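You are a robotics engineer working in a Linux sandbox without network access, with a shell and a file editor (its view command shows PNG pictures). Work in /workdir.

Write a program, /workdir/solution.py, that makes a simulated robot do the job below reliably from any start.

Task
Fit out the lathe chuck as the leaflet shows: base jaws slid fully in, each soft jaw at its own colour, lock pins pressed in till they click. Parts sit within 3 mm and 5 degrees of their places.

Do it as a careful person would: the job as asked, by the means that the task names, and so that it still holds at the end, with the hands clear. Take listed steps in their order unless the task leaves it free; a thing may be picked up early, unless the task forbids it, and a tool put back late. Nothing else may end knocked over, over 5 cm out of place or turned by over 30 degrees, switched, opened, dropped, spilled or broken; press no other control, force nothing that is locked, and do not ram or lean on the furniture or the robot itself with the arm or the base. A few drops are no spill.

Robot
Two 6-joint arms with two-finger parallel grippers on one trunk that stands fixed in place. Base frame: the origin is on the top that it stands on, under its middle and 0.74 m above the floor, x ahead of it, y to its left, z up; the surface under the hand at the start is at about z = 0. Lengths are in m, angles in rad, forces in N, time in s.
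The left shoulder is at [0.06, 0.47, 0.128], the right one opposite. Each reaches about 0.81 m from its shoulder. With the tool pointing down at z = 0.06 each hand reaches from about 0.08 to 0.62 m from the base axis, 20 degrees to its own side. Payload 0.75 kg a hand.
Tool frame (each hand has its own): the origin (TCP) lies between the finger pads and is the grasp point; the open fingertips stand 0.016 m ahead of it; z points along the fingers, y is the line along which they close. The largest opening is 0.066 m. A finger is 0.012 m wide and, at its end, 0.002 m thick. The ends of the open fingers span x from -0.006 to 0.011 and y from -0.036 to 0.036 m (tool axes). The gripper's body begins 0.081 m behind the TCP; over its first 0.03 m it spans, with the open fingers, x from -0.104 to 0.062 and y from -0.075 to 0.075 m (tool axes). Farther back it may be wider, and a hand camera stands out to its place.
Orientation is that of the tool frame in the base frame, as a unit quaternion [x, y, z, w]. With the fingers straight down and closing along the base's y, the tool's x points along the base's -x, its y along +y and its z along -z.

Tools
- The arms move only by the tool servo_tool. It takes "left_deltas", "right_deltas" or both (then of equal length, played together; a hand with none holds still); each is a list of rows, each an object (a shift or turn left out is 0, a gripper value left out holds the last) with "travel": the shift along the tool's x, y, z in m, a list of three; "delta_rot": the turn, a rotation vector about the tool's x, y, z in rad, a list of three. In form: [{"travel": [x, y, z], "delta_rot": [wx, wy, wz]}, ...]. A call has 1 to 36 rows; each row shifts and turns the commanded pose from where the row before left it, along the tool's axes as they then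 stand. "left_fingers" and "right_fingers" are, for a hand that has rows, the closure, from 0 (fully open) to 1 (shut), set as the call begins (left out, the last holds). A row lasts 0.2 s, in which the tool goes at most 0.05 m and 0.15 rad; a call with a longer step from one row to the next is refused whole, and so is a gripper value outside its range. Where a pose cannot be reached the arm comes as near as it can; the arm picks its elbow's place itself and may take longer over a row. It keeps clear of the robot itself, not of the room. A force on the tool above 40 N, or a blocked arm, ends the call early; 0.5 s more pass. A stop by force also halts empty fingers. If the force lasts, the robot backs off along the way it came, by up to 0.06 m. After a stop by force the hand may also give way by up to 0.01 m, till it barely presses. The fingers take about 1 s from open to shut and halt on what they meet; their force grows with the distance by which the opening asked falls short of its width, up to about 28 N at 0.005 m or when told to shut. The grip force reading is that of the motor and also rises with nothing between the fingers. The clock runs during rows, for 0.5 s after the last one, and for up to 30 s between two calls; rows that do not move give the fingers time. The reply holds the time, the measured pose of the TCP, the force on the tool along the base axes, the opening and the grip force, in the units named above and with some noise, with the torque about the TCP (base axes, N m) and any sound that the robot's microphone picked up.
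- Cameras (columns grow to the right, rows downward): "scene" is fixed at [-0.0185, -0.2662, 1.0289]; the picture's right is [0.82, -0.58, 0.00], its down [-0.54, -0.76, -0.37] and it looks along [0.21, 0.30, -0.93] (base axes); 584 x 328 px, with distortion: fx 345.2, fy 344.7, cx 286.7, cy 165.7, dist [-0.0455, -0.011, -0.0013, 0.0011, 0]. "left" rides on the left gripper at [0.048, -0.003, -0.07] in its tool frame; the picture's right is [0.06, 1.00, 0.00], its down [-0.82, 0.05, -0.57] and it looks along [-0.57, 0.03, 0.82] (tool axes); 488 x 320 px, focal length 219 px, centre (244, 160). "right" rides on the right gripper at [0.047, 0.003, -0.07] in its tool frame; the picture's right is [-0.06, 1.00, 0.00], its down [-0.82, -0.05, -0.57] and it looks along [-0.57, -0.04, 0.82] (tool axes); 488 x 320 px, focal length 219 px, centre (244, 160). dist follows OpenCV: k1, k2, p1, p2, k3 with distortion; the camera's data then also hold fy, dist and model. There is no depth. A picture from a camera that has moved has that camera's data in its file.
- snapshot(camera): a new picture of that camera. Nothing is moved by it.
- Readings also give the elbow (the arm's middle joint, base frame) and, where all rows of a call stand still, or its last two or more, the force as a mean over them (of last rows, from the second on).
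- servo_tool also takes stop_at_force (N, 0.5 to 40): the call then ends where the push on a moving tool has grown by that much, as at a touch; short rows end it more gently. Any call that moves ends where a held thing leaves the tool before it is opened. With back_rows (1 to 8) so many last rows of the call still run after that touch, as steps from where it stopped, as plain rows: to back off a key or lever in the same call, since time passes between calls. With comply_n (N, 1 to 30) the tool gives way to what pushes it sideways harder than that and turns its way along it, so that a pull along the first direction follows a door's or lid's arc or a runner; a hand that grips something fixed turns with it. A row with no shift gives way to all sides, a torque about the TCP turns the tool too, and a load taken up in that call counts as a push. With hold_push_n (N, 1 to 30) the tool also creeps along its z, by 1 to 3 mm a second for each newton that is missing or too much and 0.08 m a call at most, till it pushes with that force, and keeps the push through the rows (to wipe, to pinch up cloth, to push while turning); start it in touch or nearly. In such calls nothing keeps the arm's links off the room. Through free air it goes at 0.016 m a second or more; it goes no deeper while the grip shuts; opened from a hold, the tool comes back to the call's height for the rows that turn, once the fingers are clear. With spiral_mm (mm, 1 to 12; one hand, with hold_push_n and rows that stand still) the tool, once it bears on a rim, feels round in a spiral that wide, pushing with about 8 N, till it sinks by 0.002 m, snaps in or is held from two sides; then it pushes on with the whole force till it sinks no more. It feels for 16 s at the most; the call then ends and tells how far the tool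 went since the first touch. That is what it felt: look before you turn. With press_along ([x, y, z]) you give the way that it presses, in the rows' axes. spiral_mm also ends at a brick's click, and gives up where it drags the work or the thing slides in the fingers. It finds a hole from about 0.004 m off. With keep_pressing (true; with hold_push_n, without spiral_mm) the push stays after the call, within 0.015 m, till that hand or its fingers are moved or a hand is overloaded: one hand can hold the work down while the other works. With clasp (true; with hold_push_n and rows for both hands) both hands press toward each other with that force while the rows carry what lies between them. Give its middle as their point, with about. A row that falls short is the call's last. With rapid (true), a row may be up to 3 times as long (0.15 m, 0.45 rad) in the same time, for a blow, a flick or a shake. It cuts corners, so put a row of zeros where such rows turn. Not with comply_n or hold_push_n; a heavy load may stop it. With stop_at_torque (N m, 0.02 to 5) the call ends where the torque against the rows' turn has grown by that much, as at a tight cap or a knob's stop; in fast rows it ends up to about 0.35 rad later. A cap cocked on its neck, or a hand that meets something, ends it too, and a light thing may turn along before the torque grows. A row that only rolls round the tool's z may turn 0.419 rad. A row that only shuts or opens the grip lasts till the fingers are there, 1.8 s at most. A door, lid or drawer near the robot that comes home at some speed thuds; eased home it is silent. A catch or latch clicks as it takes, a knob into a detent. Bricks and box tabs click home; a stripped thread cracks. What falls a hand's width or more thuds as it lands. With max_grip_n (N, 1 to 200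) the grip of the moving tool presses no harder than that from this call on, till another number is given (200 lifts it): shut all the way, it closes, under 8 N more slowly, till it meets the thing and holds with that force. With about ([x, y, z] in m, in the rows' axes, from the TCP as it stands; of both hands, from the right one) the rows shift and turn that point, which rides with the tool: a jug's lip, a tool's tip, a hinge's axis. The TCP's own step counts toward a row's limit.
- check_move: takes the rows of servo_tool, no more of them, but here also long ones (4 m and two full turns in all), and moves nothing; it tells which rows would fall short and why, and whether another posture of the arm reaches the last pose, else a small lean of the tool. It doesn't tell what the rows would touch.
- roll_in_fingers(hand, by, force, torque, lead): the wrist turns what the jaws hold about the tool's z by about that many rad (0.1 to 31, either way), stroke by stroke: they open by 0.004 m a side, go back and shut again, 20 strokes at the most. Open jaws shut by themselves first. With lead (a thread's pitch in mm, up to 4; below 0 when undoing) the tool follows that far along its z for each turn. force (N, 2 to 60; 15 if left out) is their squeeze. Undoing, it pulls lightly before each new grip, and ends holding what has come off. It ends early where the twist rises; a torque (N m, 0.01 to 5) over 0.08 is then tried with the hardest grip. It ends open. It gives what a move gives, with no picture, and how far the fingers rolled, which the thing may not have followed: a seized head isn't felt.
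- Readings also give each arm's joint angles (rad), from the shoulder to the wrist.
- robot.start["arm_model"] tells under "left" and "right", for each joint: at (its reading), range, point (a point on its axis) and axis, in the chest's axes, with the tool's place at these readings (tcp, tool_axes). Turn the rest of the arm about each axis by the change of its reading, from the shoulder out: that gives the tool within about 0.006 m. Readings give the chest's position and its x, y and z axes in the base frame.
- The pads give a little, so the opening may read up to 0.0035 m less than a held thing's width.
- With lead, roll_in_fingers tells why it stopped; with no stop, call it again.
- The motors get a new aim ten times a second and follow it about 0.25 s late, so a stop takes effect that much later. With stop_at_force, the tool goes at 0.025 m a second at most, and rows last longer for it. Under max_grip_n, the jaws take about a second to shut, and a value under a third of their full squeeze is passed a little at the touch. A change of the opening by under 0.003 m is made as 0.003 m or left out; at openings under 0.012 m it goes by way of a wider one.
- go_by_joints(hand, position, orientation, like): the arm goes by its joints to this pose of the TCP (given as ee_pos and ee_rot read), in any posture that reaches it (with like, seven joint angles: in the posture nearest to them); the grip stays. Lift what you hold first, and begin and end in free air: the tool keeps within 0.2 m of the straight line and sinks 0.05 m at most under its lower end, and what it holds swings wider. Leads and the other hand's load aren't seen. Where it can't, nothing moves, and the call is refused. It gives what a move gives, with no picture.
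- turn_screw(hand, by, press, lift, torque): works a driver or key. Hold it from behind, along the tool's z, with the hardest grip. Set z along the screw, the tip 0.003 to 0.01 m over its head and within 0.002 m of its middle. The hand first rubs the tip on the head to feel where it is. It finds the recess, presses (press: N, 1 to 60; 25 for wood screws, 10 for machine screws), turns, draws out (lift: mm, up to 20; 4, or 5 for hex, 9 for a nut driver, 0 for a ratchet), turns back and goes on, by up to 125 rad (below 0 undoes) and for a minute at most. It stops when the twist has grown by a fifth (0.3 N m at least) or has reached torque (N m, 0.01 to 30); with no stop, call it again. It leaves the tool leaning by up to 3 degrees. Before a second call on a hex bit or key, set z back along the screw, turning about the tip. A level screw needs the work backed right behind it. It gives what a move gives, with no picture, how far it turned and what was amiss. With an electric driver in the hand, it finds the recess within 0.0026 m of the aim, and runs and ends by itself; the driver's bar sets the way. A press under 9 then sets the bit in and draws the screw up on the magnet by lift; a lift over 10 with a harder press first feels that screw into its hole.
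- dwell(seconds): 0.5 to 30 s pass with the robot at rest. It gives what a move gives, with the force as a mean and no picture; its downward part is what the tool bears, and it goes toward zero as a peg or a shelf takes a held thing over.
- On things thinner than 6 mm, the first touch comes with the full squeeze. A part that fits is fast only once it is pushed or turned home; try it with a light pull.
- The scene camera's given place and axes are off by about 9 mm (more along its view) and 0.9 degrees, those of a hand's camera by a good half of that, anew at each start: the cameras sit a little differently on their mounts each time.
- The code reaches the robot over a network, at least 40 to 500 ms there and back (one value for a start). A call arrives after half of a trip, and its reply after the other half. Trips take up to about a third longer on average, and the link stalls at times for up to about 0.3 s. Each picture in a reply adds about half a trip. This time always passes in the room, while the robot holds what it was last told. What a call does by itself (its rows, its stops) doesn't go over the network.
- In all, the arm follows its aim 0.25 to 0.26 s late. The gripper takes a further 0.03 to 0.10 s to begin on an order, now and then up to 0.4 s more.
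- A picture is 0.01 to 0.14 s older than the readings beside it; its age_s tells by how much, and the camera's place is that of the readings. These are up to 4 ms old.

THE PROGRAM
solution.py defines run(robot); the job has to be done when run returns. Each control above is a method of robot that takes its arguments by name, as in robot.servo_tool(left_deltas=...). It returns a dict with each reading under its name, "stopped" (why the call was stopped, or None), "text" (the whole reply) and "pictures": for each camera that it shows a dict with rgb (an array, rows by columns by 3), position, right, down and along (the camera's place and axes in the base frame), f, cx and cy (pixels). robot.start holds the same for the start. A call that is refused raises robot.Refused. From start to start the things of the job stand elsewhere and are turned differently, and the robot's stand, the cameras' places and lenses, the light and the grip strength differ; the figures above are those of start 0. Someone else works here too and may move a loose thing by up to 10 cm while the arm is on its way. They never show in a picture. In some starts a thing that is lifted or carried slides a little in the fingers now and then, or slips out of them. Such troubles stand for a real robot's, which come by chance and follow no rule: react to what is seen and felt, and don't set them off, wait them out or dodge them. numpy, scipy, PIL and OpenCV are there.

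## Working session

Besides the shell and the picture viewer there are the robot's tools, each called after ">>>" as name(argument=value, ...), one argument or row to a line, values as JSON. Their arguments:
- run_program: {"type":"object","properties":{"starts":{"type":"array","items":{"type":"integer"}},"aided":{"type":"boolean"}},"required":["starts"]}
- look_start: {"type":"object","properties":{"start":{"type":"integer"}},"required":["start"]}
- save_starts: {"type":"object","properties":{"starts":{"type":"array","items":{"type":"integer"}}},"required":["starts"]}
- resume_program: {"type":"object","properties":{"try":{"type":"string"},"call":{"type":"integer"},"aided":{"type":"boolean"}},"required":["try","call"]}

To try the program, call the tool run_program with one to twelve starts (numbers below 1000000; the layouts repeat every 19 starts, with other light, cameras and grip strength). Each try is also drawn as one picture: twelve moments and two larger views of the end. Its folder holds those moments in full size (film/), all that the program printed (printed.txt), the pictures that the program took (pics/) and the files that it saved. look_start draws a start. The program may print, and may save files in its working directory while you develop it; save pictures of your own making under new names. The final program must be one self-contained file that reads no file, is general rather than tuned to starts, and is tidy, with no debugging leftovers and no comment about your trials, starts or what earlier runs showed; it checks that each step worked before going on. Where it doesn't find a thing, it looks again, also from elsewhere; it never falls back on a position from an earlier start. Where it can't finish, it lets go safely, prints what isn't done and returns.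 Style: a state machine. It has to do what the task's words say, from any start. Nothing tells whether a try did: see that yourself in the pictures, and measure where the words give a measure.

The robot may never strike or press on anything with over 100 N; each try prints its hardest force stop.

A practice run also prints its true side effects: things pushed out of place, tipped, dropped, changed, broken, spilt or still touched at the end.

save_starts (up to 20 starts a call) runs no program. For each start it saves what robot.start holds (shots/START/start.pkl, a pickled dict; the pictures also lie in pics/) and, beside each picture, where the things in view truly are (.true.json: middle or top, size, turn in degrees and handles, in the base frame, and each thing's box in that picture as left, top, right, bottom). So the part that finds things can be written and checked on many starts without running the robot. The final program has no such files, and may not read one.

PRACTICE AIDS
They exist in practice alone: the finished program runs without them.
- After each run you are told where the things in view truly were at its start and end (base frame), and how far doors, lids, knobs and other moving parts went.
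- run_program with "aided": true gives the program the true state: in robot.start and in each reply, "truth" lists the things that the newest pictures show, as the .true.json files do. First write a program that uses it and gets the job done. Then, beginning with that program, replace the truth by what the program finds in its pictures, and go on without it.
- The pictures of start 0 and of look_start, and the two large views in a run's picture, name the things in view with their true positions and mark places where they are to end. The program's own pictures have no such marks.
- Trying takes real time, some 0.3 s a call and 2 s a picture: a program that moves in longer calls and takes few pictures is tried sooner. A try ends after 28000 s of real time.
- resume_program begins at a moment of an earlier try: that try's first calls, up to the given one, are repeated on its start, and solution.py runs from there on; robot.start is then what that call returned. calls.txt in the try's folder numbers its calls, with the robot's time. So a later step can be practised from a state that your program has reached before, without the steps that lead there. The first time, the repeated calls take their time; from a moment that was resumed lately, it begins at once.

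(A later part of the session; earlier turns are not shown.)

```bash
cd /workdir && cat src/g_find.py
```

```text
# ---------------------------------------------------------------- finding the loose things

GOOD_FIT = 0.5
Sighting = collections.namedtuple("Sighting", "merit share pose")


def ramp(values, low, high):
    return np.clip((values - low) / (high - low), 0, 1)


def surfaces(view):
    """For each sort of surface, how like it each pixel is, from 0 to 1, judged against the bench's own colour."""
    rgb = view.rgb + 0.03
    warmth, redness = np.log(rgb[..., 0] / rgb[..., 2]), np.log(rgb[..., 0] / rgb[..., 1])
    bench = ~view.fingers & (warmth > 0.14) & (warmth < 0.8) & (redness > -0.03) & (redness < 0.35) & (rgb[..., 1] > 0.25)
    usual = np.median(rgb[bench], axis=0) if bench.sum() > 500 else np.array([0.72, 0.62, 0.47])
    red, green, blue = np.moveaxis(np.log(rgb / usual), 2, 0)
    light = np.exp(green)
    greyness = (blue - red) / max(np.log(usual[0] / usual[2]), 0.2)
    maps = {"red": ramp(red - green, 0.2, 0.45),
            "green": ramp(green - np.maximum(red, blue - 0.3), 0.25, 0.5),
            "blue": ramp(np.minimum(blue - red - 0.45, blue - green - 0.25), 0.2, 0.45),
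            "brass": ramp(green - blue, 0.15, 0.4) * ramp(green - red, -0.4, -0.25) * ramp(red - green, -0.25, -0.15)}
    plain = 1 - np.maximum.reduce(list(maps.values()))
    grey = ramp(greyness, 0.25, 0.6) * plain
    maps["steel"] = grey * ramp(light, 0.4, 0.65)
    maps["dark"] = ramp(light, 0.6, 0.42) * plain
    maps["black"] = np.maximum(grey * ramp(light, 1.15, 0.85), maps["dark"])
    maps["bench"] = plain * ramp(greyness, 0.6, 0.3) * ramp(light, 0.35, 0.5)
    maps["unshiny"] = np.dstack([0.35 * ramp(greyness, 0.05, 0.85), 0.3 * np.sqrt(np.minimum(light, 0.5)), 0.1 * np.sqrt(light)])
    return {name: np.float32(values) for name, values in maps.items()}


class Finder:
    """Finds parts in one view, leaving aside what known things cover."""

    def __init__(self, view, known):
        self.view, self.known = view, {}
        self.surfaces = surfaces(view)
        pixels = np.stack(np.meshgrid(*(np.arange(length) for length in view.size)), axis=-1)
        x, y, _ = np.moveaxis(view.ground(pixels, 15 * MM), 2, 0)
        near = np.hypot(x - view.camera[0, 3], y - view.camera[1, 3]) < 0.5
        self.beyond = ~view.fingers & (~near | (x < -0.06) | (x > 0.58) | (np.abs(y) > 0.73))
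        self.covers = np.int32(view.fingers | self.beyond)
        for thing in known:
            self.cover(thing)

    @property
    def free(self):
        return self.covers == 0

    def cover(self, thing):
        painted = cv2.dilate(self.view.paint(thing.shape.corners, thing.pose), np.ones((3, 3), np.uint8))
        if painted.any():
            self.known[thing] = painted
            self.covers += painted

    def uncover(self, thing):
        self.covers -= self.known.pop(thing, 0)

    def evidence(self, kind):
        """How much each pixel speaks for (1) or against (-1) its showing a part of this kind."""
        alike = [painted for thing, painted in self.known.items() if kind.surface in thing.surfaces]
        on_things = np.maximum(2 * self.surfaces["dark" if kind.surface == "black" else kind.surface] - 1, -0.5)
        image = np.where(self.free, 2 * self.surfaces[kind.surface] - 1, on_things)
        image = np.float32(np.where(np.any(alike + [self.view.fingers, self.beyond], axis=0), 0, image))
        return cv2.copyMakeBorder(image[1:-1, 1:-1], 1, 1, 1, 1, cv2.BORDER_CONSTANT, value=0)

    def patch(self, shape, frame):
        """A shape's silhouette and the ring around it, cut out, with the pixel of the cut's corner."""
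        corners = [self.view.project(solid, frame) for solid in shape.corners]
        low, high = np.vstack(corners).min(0), np.vstack(corners).max(0)
        width = int(np.clip(0.06 * norm(high - low), 2, 6))
        origin = np.floor(low).astype(int) - width - 1
        inside = np.zeros(np.minimum(np.ceil(high - origin).astype(int) + width + 2, 700)[::-1], np.uint8)
        for solid in corners:
            cv2.fillConvexPoly(inside, cv2.convexHull(np.int32(np.round((solid - origin) * 8))), 1, shift=3)
        ring = cv2.dilate(inside, cv2.getStructuringElement(cv2.MORPH_ELLIPSE, (2 * width + 1,) * 2)) - inside
        return np.float32(inside), np.float32(ring), origin

    @staticmethod
    def cut(image, origin, shape):
        shift = np.float32([[1, 0, -origin[0]], [0, 1, -origin[1]]])
        return cv2.warpAffine(np.float32(image), shift, (int(shape[1]), int(shape[0])), flags=cv2.INTER_NEAREST)

    def agreement(self, kind, frame):
        """How well a pose explains the colours, from 0 to 1, and the share of the part that shows."""
        inside, ring, origin = self.patch(kind.shape, frame)
        free, like, bench = (self.cut(image, origin, inside.shape)
                             for image in (self.free, self.surfaces[kind.surface], self.surfaces["bench"]))
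        filled = (inside * free * like).sum() / max((inside * free).sum(), 1)
        bare = (ring * free * bench).sum() / max((ring * free).sum(), 0.5 * ring.sum(), 1)
        return float(filled * bare), float((inside * free).sum() / max(inside.sum(), 1))

    def bare(self, thing):
        """Whether the bench shows where a thing was."""
        inside, _, origin = self.patch(thing.shape, thing.pose)
        return (inside * self.cut(self.surfaces["bench"] * self.free, origin, inside.shape)).sum() > 0.8 * inside.sum()

    def refine(self, kind, frame):
        """Fits a part that lies on the bench, and gives its merit, the share that shows, and its pose."""
        frame = kind.laid_down(frame)
        view = self.view.toned(self.surfaces["unshiny"]) if kind is PIN else self.view
        scale = view.focal * MM / norm(frame[:3, 3] - view.camera[:3, 3])
        span = np.linspace(-1, 1, 9) * (12 if kind is STAND else 5) * MM
        steps = grid(span, span, [0], [0], [0], np.linspace(-6, 6, 5) * DEG).reshape(-1, 2, 3) @ frame[:3, :3]
        frame, = view.best_shifts(kind.shape, frame, steps.reshape(-1, 6), 1, max(1.0, scale), self.known)
        axes = np.abs(frame[2, :3])
        spread = spreads(np.where(axes > 0.7, 0.7, 6), np.where(axes > 0.7, 8, 0.3))
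        frame = view.fit(kind.shape, frame, spread, np.maximum(np.array([2.5, 2, 1.2, 0.8]) * scale, 1.5), self.known)
        if kind is PIN:
            frame = self.view.fit(kind.shape, frame, spreads((0.1, 0.2, 2), 0.1), np.maximum(np.array([2.5, 2, 1.2, 0.8]) * scale, 1.5),
                                  self.known)
        agreement, share = self.agreement(kind, frame)
        merit = 0.6 * agreement + 0.4 * view.support(kind.shape, frame, self.known)[0]
        if kind.stud is not None:
            merit += 0.15 * (sample(self.surfaces["steel"], self.view.project([[kind.stud]], frame))[0, 0] - 0.7)
        return Sighting(merit, share, frame)

    def guesses(self, kind, pixel):
        """For each way of being turned, the place near a pixel where the part's silhouette fits best."""
        rest = kind.rests[0]
        height = carry(rest, kind.corners)[:, 2].mean()
        place = self.view.ground(pixel, height)
        evidence = (2 * self.surfaces[kind.surface] - 1) * self.free
        upright = kind.round and rest[2, 2] > 0.9
        guesses = []
        for yaw in [0] if upright else np.arange(0, 360 // max(kind.symmetry, 1), 12):
            frame = pose(place * [1, 1, 0], rot_z(yaw * DEG)) @ rest
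            inside, ring, origin = self.patch(kind.shape, frame)
            leeway = int(0.25 * max(inside.shape))
            around = self.cut(evidence, origin - leeway, np.array(inside.shape) + 2 * leeway)
            _, merit, _, corner = cv2.minMaxLoc(cv2.matchTemplate(around, inside - ring, cv2.TM_CCORR))
            moved = self.view.ground(pixel + np.array(corner) - leeway, height) - place
            guesses.append((merit / (inside.sum() + ring.sum()), shifted(frame, moved)))
        peaks = [guess for index, guess in enumerate(guesses)
                 if guess[0] >= max(guesses[index - 1][0], guesses[(index + 1) % len(guesses)][0])]
        return [frame for merit, frame in sorted(peaks, key=lambda guess: -guess[0])[:3] if merit > 0.3]

    def seeds(self, kind):
        """The middles of the patches that could be a part of this kind."""
        mask = np.uint8((self.surfaces[kind.surface] > 0.5) & (self.free | self.beyond))
        for pixel, area in zip(*blobs(cv2.morphologyEx(mask, cv2.MORPH_CLOSE, np.ones((3, 3))))):
            if area > 25 and not self.beyond[round(pixel[1]), round(pixel[0])]:
                place = self.view.ground(pixel, 15 * MM) * [1, 1, 0]
                if area / 3 < self.patch(kind.shape, pose(place) @ kind.rests[0])[0].sum() < 4 * area:
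                    yield pixel

    def search(self, kind, expected):
        """Every part of a kind that shows, best first; the expected poses are tried along with the rest."""
        found = []
        starts = [(frame, 0.3) for frame in expected if self.agreement(kind, frame)[1] > 0.3]
        starts += [(frame, 0.7) for pixel in self.seeds(kind) for frame in self.guesses(kind, pixel)]
        fits = [(self.refine(kind, frame), least_share) for frame, least_share in starts]
        for sighting, least_share in sorted(fits, key=lambda fit: -fit[0].merit):
            share = self.agreement(kind, sighting.pose)[1]
            if sighting.merit > GOOD_FIT + 0.15 * (share < 0.7) and share > max(least_share, 0.7 * sighting.share):
                found.append(sighting)
                self.cover(Thing(kind.name, kind.shape, sighting.pose))
        return found


def stand_pins(finder, stand):
    """The holes of the stand that show, each with whether the head of a pin stands on it."""
    view, holes = finder.view, []
    if view.support(stand.shape, stand.pose)[0] < 0.25:
        return holes
    for hole in STAND_HOLES:
        frame = stand.pose @ hole
        head, top = (view.project([[[radius * np.cos(angle), radius * np.sin(angle), z] for angle in np.arange(12) * np.pi / 6]],
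                                  frame) for radius, z in ((5.8 * MM, 15 * MM), (15 * MM, 0)))
        if view.open_at(head).all() and norm(frame[:3, 3] - view.camera[:3, 3]) < 0.4:
            light, dark = (np.median(sample(view.rgb, pixels), axis=(0, 1)) for pixels in (head, top))
            holes.append((frame, light[2] > 1.35 * dark[2] + 0.04 and light[2] > 0.85 * light[0]))
    return holes


def take_stock(view, parts, others):
    """Brings the poses of the loose parts up to date with a view, and gives those that it shows."""
    finder = Finder(view, others + [part for part in parts if part.pose is not None])
    shown = []
    for kind in dict.fromkeys(part.kind for part in parts):
        unseen = [part for part in parts if part.kind is kind]
        lying = [part for part in unseen if part.pose is not None and not part.in_stand]
        for part in lying:
            finder.uncover(part)
        due = [part for part in lying if finder.bare(part)]
        sightings = finder.search(kind, [part.pose for part in lying])
        if kind is PIN:
            stands = [part for part in parts if part.kind is STAND and part.pose is not None]
            for frame, filled in [hole for stand in stands for hole in stand_pins(finder, stand)]:
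                due += [pin for pin in unseen if pin.in_stand and norm(pin.pose[:3, 3] - frame[:3, 3]) < 22 * MM]
                sightings += [Sighting(0.7, 1.0, frame)] * int(filled)

        def distance(part, sighting):
            return np.inf if part.pose is None else norm(part.pose[:3, 3] - sighting.pose[:3, 3])

        for sighting in sorted(sightings, key=lambda sighting: min(distance(part, sighting) for part in unseen)):
            if not unseen:
                break
            part = min(unseen, key=lambda part: distance(part, sighting))
            sharpness = sighting.merit * sighting.share ** 4 / norm(sighting.pose[:3, 3] - view.camera[:3, 3])
            if distance(part, sighting) > 30 * MM:
                missing = [part for part in unseen if part.pose is None or part in due]
                if not missing and sighting.merit < 0.68:
                    continue
                part = min(missing or unseen, key=lambda part: distance(part, sighting))
                part.sharpness = 0.0
            if sharpness > 0.9 * part.sharpness or (sighting.share > 0.95 and distance(part, sighting) > 6 * MM):
                part.pose, part.sharpness = sighting.pose, sharpness
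            unseen.remove(part)
            shown.append(part)
        for part in unseen:
            if part in due:
                part.lose(part.middle)
            elif part in lying:
                finder.cover(part)
    return shown


def fit_views(views, shape, frame, others):
    """The pose that best agrees with several views, each of which may be off a little, and how well it does."""
    owns = [frame] * len(views)
    for reach in (5, 4, 3, 2, 1.5):
        owns = [view.fit(shape, own, spreads(1.0, 1.0), (reach,), others, frame) for view, own in zip(views, owns)]
        frame = frame @ step_pose(np.mean([pose_step(inv(frame) @ own) for own in owns], axis=0))
    supports, counts = np.array([view.support(shape, own, others) for view, own in zip(views, owns)]).T
    return frame, supports @ counts / max(counts.sum(), 0.5 * len(shape.points))


class Hull:
    """A block of space around a place, with how strongly the views speak for a part's being in each cell."""
    CELL = 2.5 * MM

    def __init__(self, evidence, place, reach, others):
        self.corner = place * LEVEL - [reach + 35 * MM, reach + 35 * MM, 2 * self.CELL]
        cells = np.moveaxis(np.indices(np.int32(np.array([reach + 35 * MM] * 2 + [75 * MM]) * 2 / self.CELL)), 0, -1)
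        self.points = self.corner + cells * self.CELL
        layers = []
        for points in self.points:
            votes = np.array([sample(image, view.project(points)) for view, image in evidence])
            flat = points.reshape(-1, 3)
            inside = np.min([flat[:, 2]] + [thing.gaps(flat) for thing in others], axis=0) < -2 * MM
            layers.append(np.where(inside.reshape(votes[0].shape), -1, 0.7 * votes.mean(0) + 0.3 * votes.min(0)))
        self.merit = np.float32(layers)

    def merits(self, probes, places, turns):
        cells = np.int32((probes @ turns.transpose(0, 2, 1) + (places - self.corner)[:, None]) / self.CELL + 0.5)
        return self.merit[tuple(np.moveaxis(np.clip(cells, 0, np.array(self.merit.shape) - 1), -1, 0))].mean(1)

    def poses(self, kind, count):
        """The poses, all unlike each other, in which a part best fills the likely cells."""
        chance, size = np.random.default_rng(0), 2000
        centre = kind.probes.mean(0)
        likely = np.argsort(-uniform_filter(self.merit, 5).ravel())[:1500]
        places = self.points.reshape(-1, 3)[chance.choice(likely, size)]
        turns = Rotation.from_quat(chance.normal(size=(size, 4))).as_matrix()
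        merits = self.merits(kind.probes - centre, places, turns)
        for scale in np.geomspace(1, 0.08, 60):
            moved = places + chance.normal(size=(size, 3)) * 6 * MM * scale
            swung = Rotation.from_rotvec(chance.normal(size=(size, 3)) * 20 * DEG * scale).as_matrix() @ turns
            tried = self.merits(kind.probes - centre, moved, swung)
            better = tried > merits
            places[better], turns[better], merits[better] = moved[better], swung[better], tried[better]
        found = []
        for index in np.argsort(-merits)[:size // 2]:
            frame = pose(places[index] - turns[index] @ centre, turns[index])
            if len(found) < count and not any(kind.alike(frame, other, 8 * MM, 20 * DEG) for other in found):
                found.append(frame)
        return found


def filling(evidence, points, others):
    """How strongly the views, each with its evidence, speak for a part's being at those of the points that they show."""
    votes = np.concatenate([sample(image, view.project([points]))[0, ~hidden(view.camera[:3, 3], points, others)]
                            for view, image in evidence])
    return votes.sum() / max(np.count_nonzero(votes), len(points))


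def locate(views, kind, place, reach, others, expected):
    """The pose of a part that may lie any way up within reach of a place; None if it is not there."""
    evidence = [(view, Finder(view, others).evidence(kind)) for view in views]
    best = 0.48, None
    for start in Hull(evidence, place, reach, others).poses(kind, 16) + expected:
        frame, support = fit_views(views, kind.shape, start, others)
        gap = min(thing.gaps(carry(frame, kind.shape.points)).min() for thing in others)
        if support > 0.32 and gap > -5 * MM and (gap < 5 * MM or kind.rests_on_bench(frame)):
            merit = 0.7 * support + 0.4 * filling(evidence, carry(frame, kind.probes), others)
            best = max(best, (merit, frame), key=lambda pair: pair[0])
    return best[1]


def find_again(view, part, others):
    """The pose of a part that has fallen or lies in deep shade, by a new view; None if it no longer lies there."""
    finder, span = Finder(view, others), np.arange(-8, 8.1, 1.0) * MM
    if part.fallen:
        steps = grid(span, span, [0], [0], [0], [0]).reshape(-1, 2, 3) @ part.pose[:3, :3]
        starts = view.best_shifts(part.shape, part.pose, steps.reshape(-1, 6), 3, 1.5, others) + [part.pose]
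        fits = [view.fit(part.shape, start, spreads(0.6, 0.6), (3, 2, 1.5), others) for start in starts]
    else:
        fits = [finder.refine(part.kind, part.pose).pose]
    support, frame = max(((view.support(part.shape, fit, others)[0], fit) for fit in fits), key=lambda pair: pair[0])
    filled = filling([(view, finder.evidence(part.kind))], carry(frame, part.kind.probes), others)
    return frame if support > 0.35 and filled > -0.2 else None


def find_held(view, kind, hold):
    """The pose of a held part in the tool's frame, allowing for its having slid or swung; None if it is not made out."""
    closing = np.abs(hold[1, :3]) > 0.7
    spread = spreads(np.where(closing, 0.3, 1.2), np.where(closing, 1.5, 0.4))
    span, pad = np.arange(-9, 9.1, 1.5) * MM, pose((3.5 * MM, 0, 12 * MM))
    slides = [pad @ step_pose(step) @ inv(pad) for step in grid(span, [0], span, [0], np.arange(-8, 9, 4) * DEG, [0])]
    best = 0.3, None
    for swing in np.array([0, 20, -20, 40, -40, 60, -60, 80, -80, 100, -100]) * DEG:
        swung = pad @ pose(rotation=rot_y(swing)) @ inv(pad) @ hold
        frame, steps = view.tool @ swung, np.array([pose_step(inv(swung) @ slide @ swung) for slide in slides])
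        for start in [frame] + view.best_shifts(kind.shape, frame, steps, 4, 1.5):
            fit = view.fit(kind.shape, start, spread, (4, 3, 2, 1.5, 1.5))
            change = min(norm(pose_step(inv(view.tool @ hold) @ fit) / spreads(1, 1)), 15)
            best = max(best, (view.support(kind.shape, fit)[0] - 0.008 * change, inv(view.tool) @ fit), key=lambda pair: pair[0])
        if swing == 0 and best[0] > 0.5:
            break
    return best[1]


def find_seated(view, kind, frame, others):
    """Where a part is on its way into a seat: its pose, and how sure that is, from 0 to 1."""
    axis, reach = {STOP: (2, 0), BASE_JAW: (0, 45), PIN: (2, 24)}.get(kind, (0, 12))
    along = np.eye(6)[axis]
    frame, = view.best_shifts(kind.shape, frame, np.arange(0, reach + 1)[:, None] * MM * along, 1, 1.0, others)
    frame = view.fit(kind.shape, frame, spreads(0.5 + 2 * along[:3] * (reach > 0), 0.4), (3, 2, 1.5, 1.5), others)
    support, count = view.support(kind.shape, frame, others)
    return frame, support * min(1.0, count / (0.3 * len(kind.shape.points)))


def leaflet_pose(x, y, yaw):
    return pose((x, y, 0), rot_z(yaw) @ rot_x(-90 * DEG))


def find_leaflet(views, chuck):
    """The leaflet's pose, from the line where the bench gives way to its paper; None if that is not clear."""
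    cell = 4 * MM
    x, y = np.meshgrid(np.arange(0.28, 0.76, cell), np.arange(-0.52, 0.6, cell), indexing="ij")
    total, count = np.zeros(x.shape), np.zeros(x.shape)
    for view in views:
        maps, pixels = surfaces(view), view.project(np.stack([x, y, np.zeros(x.shape)], axis=-1))
        seen = view.open_at(pixels) & (sample(view.paint(CHUCK.corners, chuck), pixels) == 0)
        total += seen * sample(maps["steel"] - maps["bench"], pixels)
        count += seen
    evidence, best = np.float32(total / np.maximum(count, 1)), (0.4, None)
    u, v = np.meshgrid(np.arange(-36, 37) * cell, np.arange(-60, 61) * cell, indexing="ij")
    for yaw in np.arange(-30, 31, 1.5) * DEG:
        deep, wide = u * np.cos(yaw) + v * np.sin(yaw), np.abs(v * np.cos(yaw) - u * np.sin(yaw))
        stripe = np.float32(np.where((deep > 0) & (wide < 0.21), 1, -1) * ((np.abs(deep) < 16 * MM) & (wide < 0.235)))
        _, merit, _, (column, row) = cv2.minMaxLoc(cv2.matchTemplate(evidence, stripe / np.abs(stripe).sum(), cv2.TM_CCORR))
        if merit > best[0]:
            foot = np.array([x[row + 36, 0], y[0, column + 60]])
            best = merit, leaflet_pose(*foot + 96.5 * MM * np.array([np.cos(yaw), np.sin(yaw)]), yaw)
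    return best[1]
```

```bash
cd /workdir && cat src/h_plan.py src/i_place.py
```

```text
# ---------------------------------------------------------------- planning how to take and place a part

Take = collections.namedtuple("Take", "cost arm hold start opening")
Put = collections.namedtuple("Put", "cost seat goal")
Move = collections.namedtuple("Move", "cost part take put")
STANDOFF = 50 * MM
LIFT = 45 * MM
RELEASE = 12 * MM
AWKWARD = 13
REGRIP = 10


def backed(tool, distance):
    return tool @ pose((0, 0, -distance))


def tilt_cost(tool):
    return 10 * (1 + tool[2, 2]) + 12 * tool[2, 1] ** 2


def slant_cost(slant):
    return 4 * (slant / (24 * DEG)) ** 2 + (slant > 0)


def tightness(hold, opening=FULL_OPENING):
    return 2.0 * (opening - hold.width < 10 * MM)


def strain(arm, stations, things, mass=0.0):
    """How awkward a series of tool poses is, each with its opening and the room it needs; inf if it cannot be done."""
    postures, worst = [], 0.0
    for tool, _, _ in stations:
        joints = inverse(arm.hand, tool) if tool[2, 2] < -0.3 else None
        if not allowed(joints) or postures and np.abs(joints - postures[-1]).max() > 0.8:
            return np.inf
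        postures.append(joints)
    for joints, (tool, opening, needed) in zip(postures, stations):
        spare = clearance(arm.hand, joints, min(opening, FULL_OPENING), things) - needed
        effort = burden(arm.hand, joints, mass)
        if spare < 0 or effort > 1:
            return np.inf
        limits = np.exp(-np.minimum(joints - JOINT_LOW, JOINT_HIGH - joints) / 0.15).sum()
        worst = max(worst, 3 * limits + 2 * np.exp(-spare / (2 * MM)) + 2 * np.exp((0.3 - joints[4]) / 0.2)
                    + 4 * np.exp((effort - 1) / 0.03))
    tool, stretch = stations[0][0], 4 * np.exp((40 * DEG - postures[0][2]) / (9 * DEG))
    failures = sum(norm(pose_step(inv(failed) @ tool) / spreads(20, 25)) < 1 for failed in arm.failures)
    return worst + stretch + tilt_cost(tool) + 2 * failures


def from_above(tool):
    """Whether the gripper comes down steeply enough, and stays above the bench."""
    return tool[2, 2] < -0.45 and abs(tool[2, 1]) < 0.58 and (GRIPPER_BODY @ tool[2, :3]).min() + tool[2, 3] > 6 * MM


def reaches_for(kind, frame, holds):
    """The holds that could be taken on a part at a pose, each with the spin that goes with it, most upright first."""
    found = [(start @ inv(hold.pose), hold, start) for start in kind.spins(frame) for hold in holds]
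    return sorted((way for way in found if from_above(way[0])), key=lambda way: tilt_cost(way[0]))


def best_take(arm, kind, hold, start, things):
    """How a part at a pose is taken with a hold; the cost is inf if it cannot be."""
    tool = start @ inv(hold.pose)
    for opening in np.minimum(hold.width + np.array([14, 7]) * MM, FULL_OPENING):
        cost = strain(arm, [(tool, opening, 1.0 * MM), (backed(tool, 0.4 * STANDOFF), opening, 3 * MM),
                            (backed(tool, STANDOFF), FULL_OPENING, 5 * MM),
                            (shifted(tool, LIFT * UP), hold.width, 4 * MM)], things, kind.mass)
        if cost < np.inf:
            near = [thing for thing in things if thing.gaps(start[None, :3, 3])[0] < 60 * MM]
            cost += 5 * np.mean(hidden((backed(tool, STANDOFF) @ arm.mount)[:3, 3], carry(start, kind.probes[:30]), near))
            break
    return Take(cost + tightness(hold, opening), arm, hold, start, opening)


def best_put(arm, hold, seat, things):
    """The best way of bringing a part, so held, to a seat; the cost is inf if there is none."""
    best = Put(np.inf, seat, None)
    for goal, slant in seat.goals(hold):
        last = goal @ inv(hold.pose)
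        if last[2, 2] > -0.35 or abs(last[2, 1]) > 0.24 or tilt_cost(last) + slant_cost(slant) >= best.cost:
            continue
        tools = [shifted(last, shift) for shift in seat.way_in]
        stations = [(last, hold.width + RELEASE, 1.0 * MM), (backed(last, STANDOFF), FULL_OPENING, 4 * MM),
                    (tools[0], hold.width, 12 * MM)] + [(tool, hold.width, 1.5 * MM) for tool in tools[1:-1:2]]
        cost = strain(arm, stations, things, seat.kind.mass) + slant_cost(slant)
        if seat.kind is PIN and seat.under and hold.pose[0, 2] > 0.3:
            cost += 8
        if cost < best.cost:
            best = Put(cost, seat, goal)
    return best


def direct_move(arms, part, seat, things):
    """The best way of taking a part straight to a seat; its cost is inf if there is none."""
    puts, best = {}, Move(np.inf, part, None, None)
    for (tool, hold, start), arm in itertools.product(reaches_for(part.kind, part.pose, part.kind.holds), arms):
        key = arm, id(hold)
        if tilt_cost(tool) + (puts[key].cost if key in puts else 0) >= best.cost:
            continue
        take = best_take(arm, part.kind, hold, start, things)
        if take.cost < best.cost:
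            if key not in puts:
                puts[key] = best_put(arm, hold, seat, things)
            cost = take.cost + puts[key].cost + 0.1 * norm(inverse(arm.hand, tool) - arm.joints)
            if cost < best.cost:
                best = Move(cost, part, take, puts[key])
    return best


def takes(arms, part, holds, things):
    """For each arm and hold, the best way of taking a part; best first."""
    found = [best_take(arm, part.kind, hold, start, things)
             for _, hold, start in reaches_for(part.kind, part.pose, holds) for arm in arms]
    found = sorted((take for take in found if take.cost < np.inf), key=lambda take: -take.cost)
    return sorted({(take.arm, id(take.hold)): take for take in found}.values(), key=lambda take: take.cost)


def bench_seat(kind, rest, frame=np.eye(4), slanted=True):
    """A place on the bench for a part in a rest. For its usual rest it may be set down at a slant, and drops flat."""
    slants = np.array([12, -12, 24, -24] if slanted and rest is kind.rests[0] else []) * DEG
    way_in = np.array([(0, 0, 45), (0, 0, 12), (0, 0, 0)]) @ rest[:3, :3]
    return Seat("the bench", kind, frame @ rest, way_in, slants=slants)


def bench_places(things):
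    """Free places on the bench, the roomiest first, each with a cost for its lack of room."""
    places = grid(np.arange(0.1, 0.44, 0.03), np.arange(-0.39, 0.4, 0.03), [0.012])
    room = np.minimum(np.min([thing.gaps(places) for thing in things], axis=0), 0.1)
    merit = np.where(room > 48 * MM, room - 0.1 * np.linalg.norm(np.abs(places) - (0.28, 0.2, 0), axis=1), -np.inf)
    while merit.max() > -np.inf:
        best = merit.argmax()
        merit[np.linalg.norm(places - places[best], axis=1) < 85 * MM] = -np.inf
        yield places[best] * LEVEL, 20 * (0.1 - room[best])


def bench_seats(kind, rest, place, slanted):
    yaws = [0] if kind.round and abs(rest[2, 2]) > 0.9 else range(0, 360, 30)
    return [bench_seat(kind, rest, pose(place, rot_z(yaw * DEG)), slanted) for yaw in yaws]


@functools.lru_cache(maxsize=None)
def rest_costs(kind, slanted):
    """For each rest and hold, the least that it can cost to have the fingers on a part that lies so."""
    def cost(seat, hold):
        tools = [(goal @ inv(hold.pose), slant) for goal, slant in seat.goals(hold)]
        return min([tilt_cost(tool) + slant_cost(slant) for tool, slant in tools
                    if from_above(tool) and abs(tool[2, 1]) < 0.24
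                    and carry(tool, gripper_points(round(hold.width / MM)))[:, 2].min() > MM], default=np.inf)

    return np.array([[cost(bench_seat(kind, rest, slanted=slanted), hold) for hold in kind.all_holds] for rest in kind.rests])


class Relay:
    """Ways of laying a part down elsewhere, or another way up, to grip it anew.

    A grip is an arm with a hold, a spot a pose on the bench. What it costs to put (0) or to take (1) the part at a spot
    with a grip begins as a guess, and is worked out once the best series of moves relies on it.
    """

    def __init__(self, arms, part, things):
        self.part, self.things, kind = part, things, part.kind
        self.grips = list(itertools.product(arms, kind.all_holds))
        firsts = {(take.arm, id(take.hold)): take for take in takes(arms, part, kind.all_holds, things)}
        self.firsts = [firsts.get((arm, id(hold)), Take(np.inf, arm, hold, None, None)) for arm, hold in self.grips]
        self.spots, groups, rests, tolls = [], [], [], []
        for group, ((place, toll), rest) in enumerate(itertools.product(
                itertools.islice(bench_places(things), 14), range(len(kind.rests) if part.fallen else 1))):
            spots = bench_seats(kind, kind.rests[rest], place, part.fallen)
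            self.spots += spots
            for column, value in ((groups, group), (rests, rest), (tolls, toll + 2 * norm(place - part.middle))):
                column += [value] * len(spots)
        self.groups, self.tolls, self.usual = np.array(groups), np.array(tolls), np.array(rests) == 0
        self.first_costs = np.array([take.cost for take in self.firsts])
        guesses = [rest_costs(kind, part.fallen), rest_costs(kind, False) + [tightness(hold) for hold in kind.all_holds]]
        self.costs = np.tile(np.float32(guesses)[:, rests], len(arms)) + 1.5
        self.known = np.isinf(self.costs)

    def work_out(self, taking, spot, grip):
        arm, hold = self.grips[grip]
        for index in np.flatnonzero(self.groups == self.groups[spot]):
            seat = self.spots[index]
            ways = [best_take(arm, seat.kind, hold, start, self.things)
                    for _, _, start in reaches_for(seat.kind, seat.pose, [hold])] if taking \
                else [best_put(arm, hold, seat, self.things)]
            self.costs[taking, index, grip] = min([way.cost for way in ways], default=np.inf)
            self.known[taking, index, grip] = True

    def best_series(self, costs, lasts):
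        """The cost of the best series of up to three relays, the last to the usual rest, and its entries in the table."""
        best, stages, held = (np.inf, [(0, 0, 0)]), [], lasts
        for count in range(3 if self.part.fallen else 1):
            lying = np.where(count or self.usual, (costs[1] + held).min(1) + self.tolls, np.inf)
            stages.insert(0, (held, lying))
            held = (costs[0] + lying[:, None]).min(0) + REGRIP
            totals = held - REGRIP + self.first_costs
            grip, entries = totals.argmin(), []
            for onward, lying in stages:
                spot = (costs[0, :, grip] + lying).argmin()
                entries.append((0, spot, grip))
                grip = (costs[1, spot] + onward).argmin()
                entries.append((1, spot, grip))
            best = min(best, (totals.min(), entries))
        return best

    def move_for(self, seat):
        """The first move of the best series that ends at a seat; its cost is inf if there is none."""
        if not self.spots:
            return Move(np.inf, self.part, None, None)
        usual = {id(hold) for hold in seat.kind.holds}
        lasts = np.float32([best_put(arm, hold, seat, self.things).cost if id(hold) in usual else np.inf
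                            for arm, hold in self.grips])
        for _ in range(1200):
            cost, entries = self.best_series(self.costs, lasts)
            guessed = [entry for entry in entries if not self.known[entry]]
            if cost == np.inf or not guessed:
                break
            for entry in guessed:
                self.work_out(*entry)
        cost, ((_, spot, grip), *_) = self.best_series(np.where(self.known, self.costs, np.inf), lasts)
        return Move(cost, self.part, self.firsts[grip], best_put(*self.grips[grip], self.spots[spot], self.things))


def aside_put(arm, kind, hold, things):
    """The best way of laying a held part down anywhere on the bench; the cost is inf if there is none."""
    places = sorted(bench_places(things), key=lambda place: place[1] + 6 * norm(place[0] - arm.tool[:3, 3]))[:6]
    best = Put(np.inf, None, None)
    for rest, (place, _) in itertools.product(kind.rests, places):
        if best.cost > AWKWARD:
            puts = [best_put(arm, hold, spot, things) for spot in bench_seats(kind, rest, place, True)]
            best = min(puts + [best], key=lambda put: put.cost)
    return best


def best_touch(arms, point, stations, rolls=(0,)):
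    """The arm and the tool's pose that best bring the shut fingertips to a point, or None.

    Each station is a shift from there, with the opening, the room that is needed and the things to keep clear of.
    """
    best = np.inf, None
    for roll, pitch, yaw, arm in itertools.product(rolls, (0, 10, -10, 20, -20, 30, -30, 40), range(0, 360, 30), arms):
        rotation = facing(yaw * DEG, pitch * DEG) @ rot_x(roll * DEG)
        tip = (FINGER_TIP.mean(0) + [np.clip(0.3 * pitch, -4, 4), 0, 0]) * MM
        tool = pose(point - rotation @ tip, rotation)
        cost = tilt_cost(tool)
        for shift, opening, room, things in stations:
            if cost < best[0]:
                cost = max(cost, strain(arm, [(shifted(tool, shift), opening, room)], things))
        if cost < best[0] and np.ptp([inverse(arm.hand, shifted(tool, shift)) for shift, *_ in stations], axis=0).max() < 0.8:
            best = min(best, (cost + 0.2 * norm(inverse(arm.hand, tool) - arm.joints), (arm, tool)), key=lambda way: way[0])
    return best[1]


def best_press(arms, point, things):
    return best_touch(arms, point, [(z * MM * UP, opening, room * MM, things)
                                    for z, opening, room in ((-3, 0, 2), (20, 0, 3), (55, FULL_OPENING, 8))])


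def sweeps(arms, part, things):
    """Level strokes of a fingertip, each a start and a shift, that push a part to where it can be taken; best first."""
    def gaps(points):
        return np.min([thing.gaps(points) for thing in things], axis=0)

    points, moved, found = carry(part.pose, part.shape.points[::3]), copy.copy(part), []
    middle = part.middle * LEVEL + UP * max(part.middle[2] - 4 * MM, 5 * MM)
    for yaw, length in grid(np.arange(0, 360, 15) * DEG, (25 * MM, 45 * MM)):
        ahead, left, _ = rot_z(yaw).T
        room = [gaps(points + share * length * ahead).min() for share in (0, 0.3, 0.6, 1)]
        if min(room) < min(room[0], 3 * MM) - MM:
            continue
        moved.pose = shifted(part.pose, length * ahead)
        ease = -min([take.cost for take in takes(arms, moved, part.kind.holds[::2], things)] + [15])
        for aside in np.arange(-30, 31, 2) * MM:
            line = middle + aside * left + np.arange(-55, 56)[:, None] * MM * ahead
            inside = np.flatnonzero(part.gaps(line) < 0)
            if len(inside) >= 7:
                start = line[np.argmax(part.gaps(line) < 8 * MM)]
                stroke = line[inside[0]] - start + length * ahead
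                leeway = gaps(np.linspace(start, start + stroke, 8)).min()
                if leeway > 4 * MM:
                    merit = ease + (0.3 * min(room[-1], 25 * MM) + min(leeway, 8 * MM) - 0.1 * length) / MM
                    found.append((merit + 0.25 * min(len(inside), 16), start, stroke))
    return [sweep[1:] for sweep in sorted(found, key=lambda sweep: -sweep[0])]


def best_nudge(arms, part, things):
    """The arm, the tool's pose and the stroke that get a part away from what it lies against."""
    for start, stroke in sweeps(arms, part, things)[part.nudges::3][:60]:
        stations = [(0 * UP, 0, 1.5 * MM, things + [part])]
        stations += [(share * stroke, 0, 1.5 * MM, things) for share in (1, 0.2, 0.4, 0.6, 0.8)]
        stations += [(20 * MM * UP, 0, 1.5 * MM, things + [part]), (70 * MM * UP, FULL_OPENING, 6 * MM, things + [part])]
        found = best_touch(arms, start, stations, (0, 20, -20))
        if found:
            return *found, stroke
    raise Setback("the %s lies where the fingers cannot get at it" % part.name)


# ---------------------------------------------------------------- moving and looking around

BENCH = grid(np.arange(-0.05, 0.54, 0.025), np.arange(-0.7, 0.71, 0.025), [0.01])


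class Workplace:
    """The arms and what is known of their surroundings."""

    def __init__(self, robot):
        self.robot = robot
        self.arms = [Arm(robot, hand) for hand in SHOULDER]
        self.fixtures = fixtures()
        self.chuck = Thing("chuck", CHUCK, surfaces=["steel"])
        self.leaflet = Thing("leaflet", leaflet_shape())
        self.space_ahead = Thing("space ahead", leaflet_shape(), leaflet_pose(0.5, 0.0, 0.0))
        self.far_bench = Thing("far bench", far_bench_shape(), pose((0.53, 0, 0)))
        self.slots = {}
        self.parts = [Part(kind) for kind in [STAND, STOP, *SOFT_JAWS.values()] + [BASE_JAW] * 3 + [PIN] * 3]

    def scenery(self, *but):
        things = self.fixtures + [self.chuck, self.leaflet] + self.parts
        return [thing for thing in things if thing.pose is not None and thing not in but]

    def obstacles(self, *but):
        """What the arms keep out of: the known things, the far bench and, till the leaflet is seen, the space ahead."""
        return self.scenery(*but) + [self.far_bench] + [self.space_ahead] * (self.leaflet.pose is None)

    def posture(self, arm, tool, opening, room, *but):
        """Joint angles for a pose of the tool, if it is in reach and has that much room."""
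        joints = inverse(arm.hand, tool)
        if allowed(joints) and clearance(arm.hand, joints, opening, self.obstacles(*but)) >= room:
            return joints
        return None

    def way_to(self, arm, joints, opening):
        load = None if arm.load is None else carry(arm.hold, np.vstack([arm.load.corners, arm.load.shape.points[::6]]))
        return find_path(arm.hand, arm.joints, joints, max(arm.opening, opening or 0), self.obstacles(arm.load), load)

    def travel(self, arm, joints, opening=None):
        path = self.way_to(arm, joints, opening)
        if path is None:
            raise Setback("there is no clear way for the %s arm" % arm.hand)
        arm.follow(path, opening)

    def view_from(self, arm, joints):
        """Yields the view from a posture, if the arm can get there."""
        self.use(arm)
        path = self.way_to(arm, joints, FULL_OPENING)
        if path is not None:
            arm.follow(path, FULL_OPENING)
            yield self.look(arm)

    def park(self, arm):
        joints = inverse(arm.hand, pose((0.27, arm.side * 0.5, 0.26), facing(0)))
        if np.abs(joints - arm.joints).max() > 0.1:
            self.travel(arm, joints)

    def use(self, arm):
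        """Gets the other arm out of the way."""
        self.park(self.arms[1 - self.arms.index(arm)])

    def look(self, arm):
        return View(arm, self.robot.snapshot(camera=arm.hand)["pictures"][arm.hand])

    def take_stock(self, view):
        loose = [part for part in self.parts
                 if part.seat is None and part is not view.arm.load and not (part.fallen and part.pose is not None)]
        return take_stock(view, loose, self.scenery(*loose))

    def viewpoints(self, arm, point, distances, pitches, room):
        """Postures from which the camera has this point in view."""
        found = []
        for distance, pitch, yaw in grid(distances, pitches, np.arange(0, 360, 20)):
            tool = looking(arm, point, distance, facing(yaw * DEG, pitch * DEG))
            found.append(self.posture(arm, tool, FULL_OPENING, room))
        return [joints for joints in found if joints is not None]

    # ---- calibration

    def find_own_fingers(self, arm):
        mounts = [find_mount(View(arm, self.robot.start["pictures"][arm.hand]))]
        for x in (0.3, 0.2, 0.36):
            if len(mounts) > 1 and max(merit for _, merit in mounts) > 0.8:
                break
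            self.travel(arm, inverse(arm.hand, pose((x, arm.side * 0.36, 0.2), facing(-arm.side * 60 * DEG))), FULL_OPENING)
            mounts.append(find_mount(self.look(arm)))
        arm.mount = arm.finger_mount = max(mounts, key=lambda pair: pair[1])[0]

    def first_sight(self, arm):
        """Looks over the middle of the bench until the chuck is seen."""
        places = [(0.25, 0.04), (0.22, 0.14), (0.25, -0.08), (0.35, 0.05), (0.15, 0.0), (0.25, 0.25), (0.25, -0.2)]
        for x, y in places:
            postures = self.viewpoints(arm, np.array([x, y, CHUCK_HEIGHT]), [0.27], [0, 15], 50 * MM)
            if postures:
                self.travel(arm, min(postures, key=lambda joints: norm(joints - arm.joints)))
                found = find_chuck(self.look(arm))
                if found:
                    self.chuck.pose = pose((*found[0][:2, 3], CHUCK_HEIGHT), rot_z(heading(found[0])))
                    self.slots = found[1]
                    return
        raise Setback("the chuck is not in sight")

    def sight_chuck(self, arm, sightings):
        """Views the chuck from postures that differ as much as they can."""
        postures = self.viewpoints(arm, self.chuck.pose[:3, 3], [0.16, 0.2], [-12, 0, 15, 30], 35 * MM)
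        postures = [joints for joints in postures if abs(joints[5]) < 2.4]
        visited, seen = [arm.joints], 0
        while postures and seen < 6 and len(visited) < 12:
            weights = np.array([2, 2, 2, 1.5, 1.5, 0.4])
            novelty = [min(norm((joints - other) * weights) for other in visited) for joints in postures]
            visited.append(postures.pop(int(np.argmax(novelty))))
            self.travel(arm, visited[-1])
            view = self.look(arm)
            found = find_chuck(view)
            if found:
                seen += 1
                sightings.append((view, inv(view.camera) @ found[0]))
                self.chuck.pose = calibrate(sightings, self.chuck.pose)
        if seen < 3:
            raise Setback("the %s camera does not make out the chuck" % arm.hand)

    def survey_views(self, arm, weights, distance=0.3, least=4):
        """Yields views until hardly any place on the bench that has a weight has not been in one."""
        postures, shown = [], []
        for x, y, yaw, pitch in grid(np.arange(0.01, 0.52, 0.07), arm.side * np.arange(-0.1, 0.72, 0.08),
                                     np.arange(0, 360, 60), [-15, 0]):
            tool = looking(arm, np.array([x, y, 0]), distance, facing(yaw * DEG, pitch * DEG))
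            joints = self.posture(arm, tool, FULL_OPENING, 30 * MM)
            if joints is not None:
                camera = tool @ arm.mount
                x, y, depth = carry(inv(camera), BENCH).T
                open_part = (np.abs(x) < 0.95 * depth) & (y > -0.64 * depth) & (y < -0.27 * depth)
                between = (np.abs(x) < 0.22 * depth) & (y > -0.64 * depth) & (y < 0.2 * depth)
                visible = (open_part | between) & (np.hypot(np.hypot(x, y), depth) < 1.4 * distance)
                for thing in (self.chuck, self.fixtures[0]):
                    visible[visible] = ~thing.hides(camera[:3, 3], BENCH[visible], 8 * MM)
                postures.append(joints)
                shown.append(visible)
        weights = weights.copy()
        while postures:
            gains = np.array(shown) @ weights
            best = int(np.argmax(gains / (4 + np.linalg.norm(np.array(postures) - arm.joints, axis=1))))
            if gains[best] < least:
                return
            weights[shown[best]] = 0
            yield from self.view_from(arm, postures[best])

    def views_of(self, arm, point, count, distances=(0.15, 0.18)):
        """Yields close views of a point, each from another side."""
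        screens = [thing for thing in self.scenery() if thing.gaps(point[None])[0] > 0]
        choices, visited = [], []
        for joints in self.viewpoints(arm, point, distances, [0, 20], 25 * MM):
            eye = (forward(arm.hand, joints) @ arm.mount)[:3, 3]
            choices.append((joints, unit(eye - point), hidden(eye, [point], screens)[0]))
        while choices and len(visited) < count:
            merit = [min([norm(sight - other) for other in visited] + [0.8]) - 0.06 * norm(joints - arm.joints) - screened
                     for joints, sight, screened in choices]
            joints, sight, _ = choices.pop(int(np.argmax(merit)))
            visited.append(sight)
            yield from self.view_from(arm, joints)

    def nearest_arm(self, point):
        return min(self.arms, key=lambda arm: norm(SHOULDER[arm.hand] - point))

    def chuck_drift(self, view, *held):
        """How far the chuck lies, in this view, from where the calibration has it."""
        others = [part for part in self.parts if part.seat] + list(held)
        return view.fit(CHUCK, self.chuck.pose, spreads(0.5, 0.12), (3, 2, 1.5), others) @ inv(self.chuck.pose)
```

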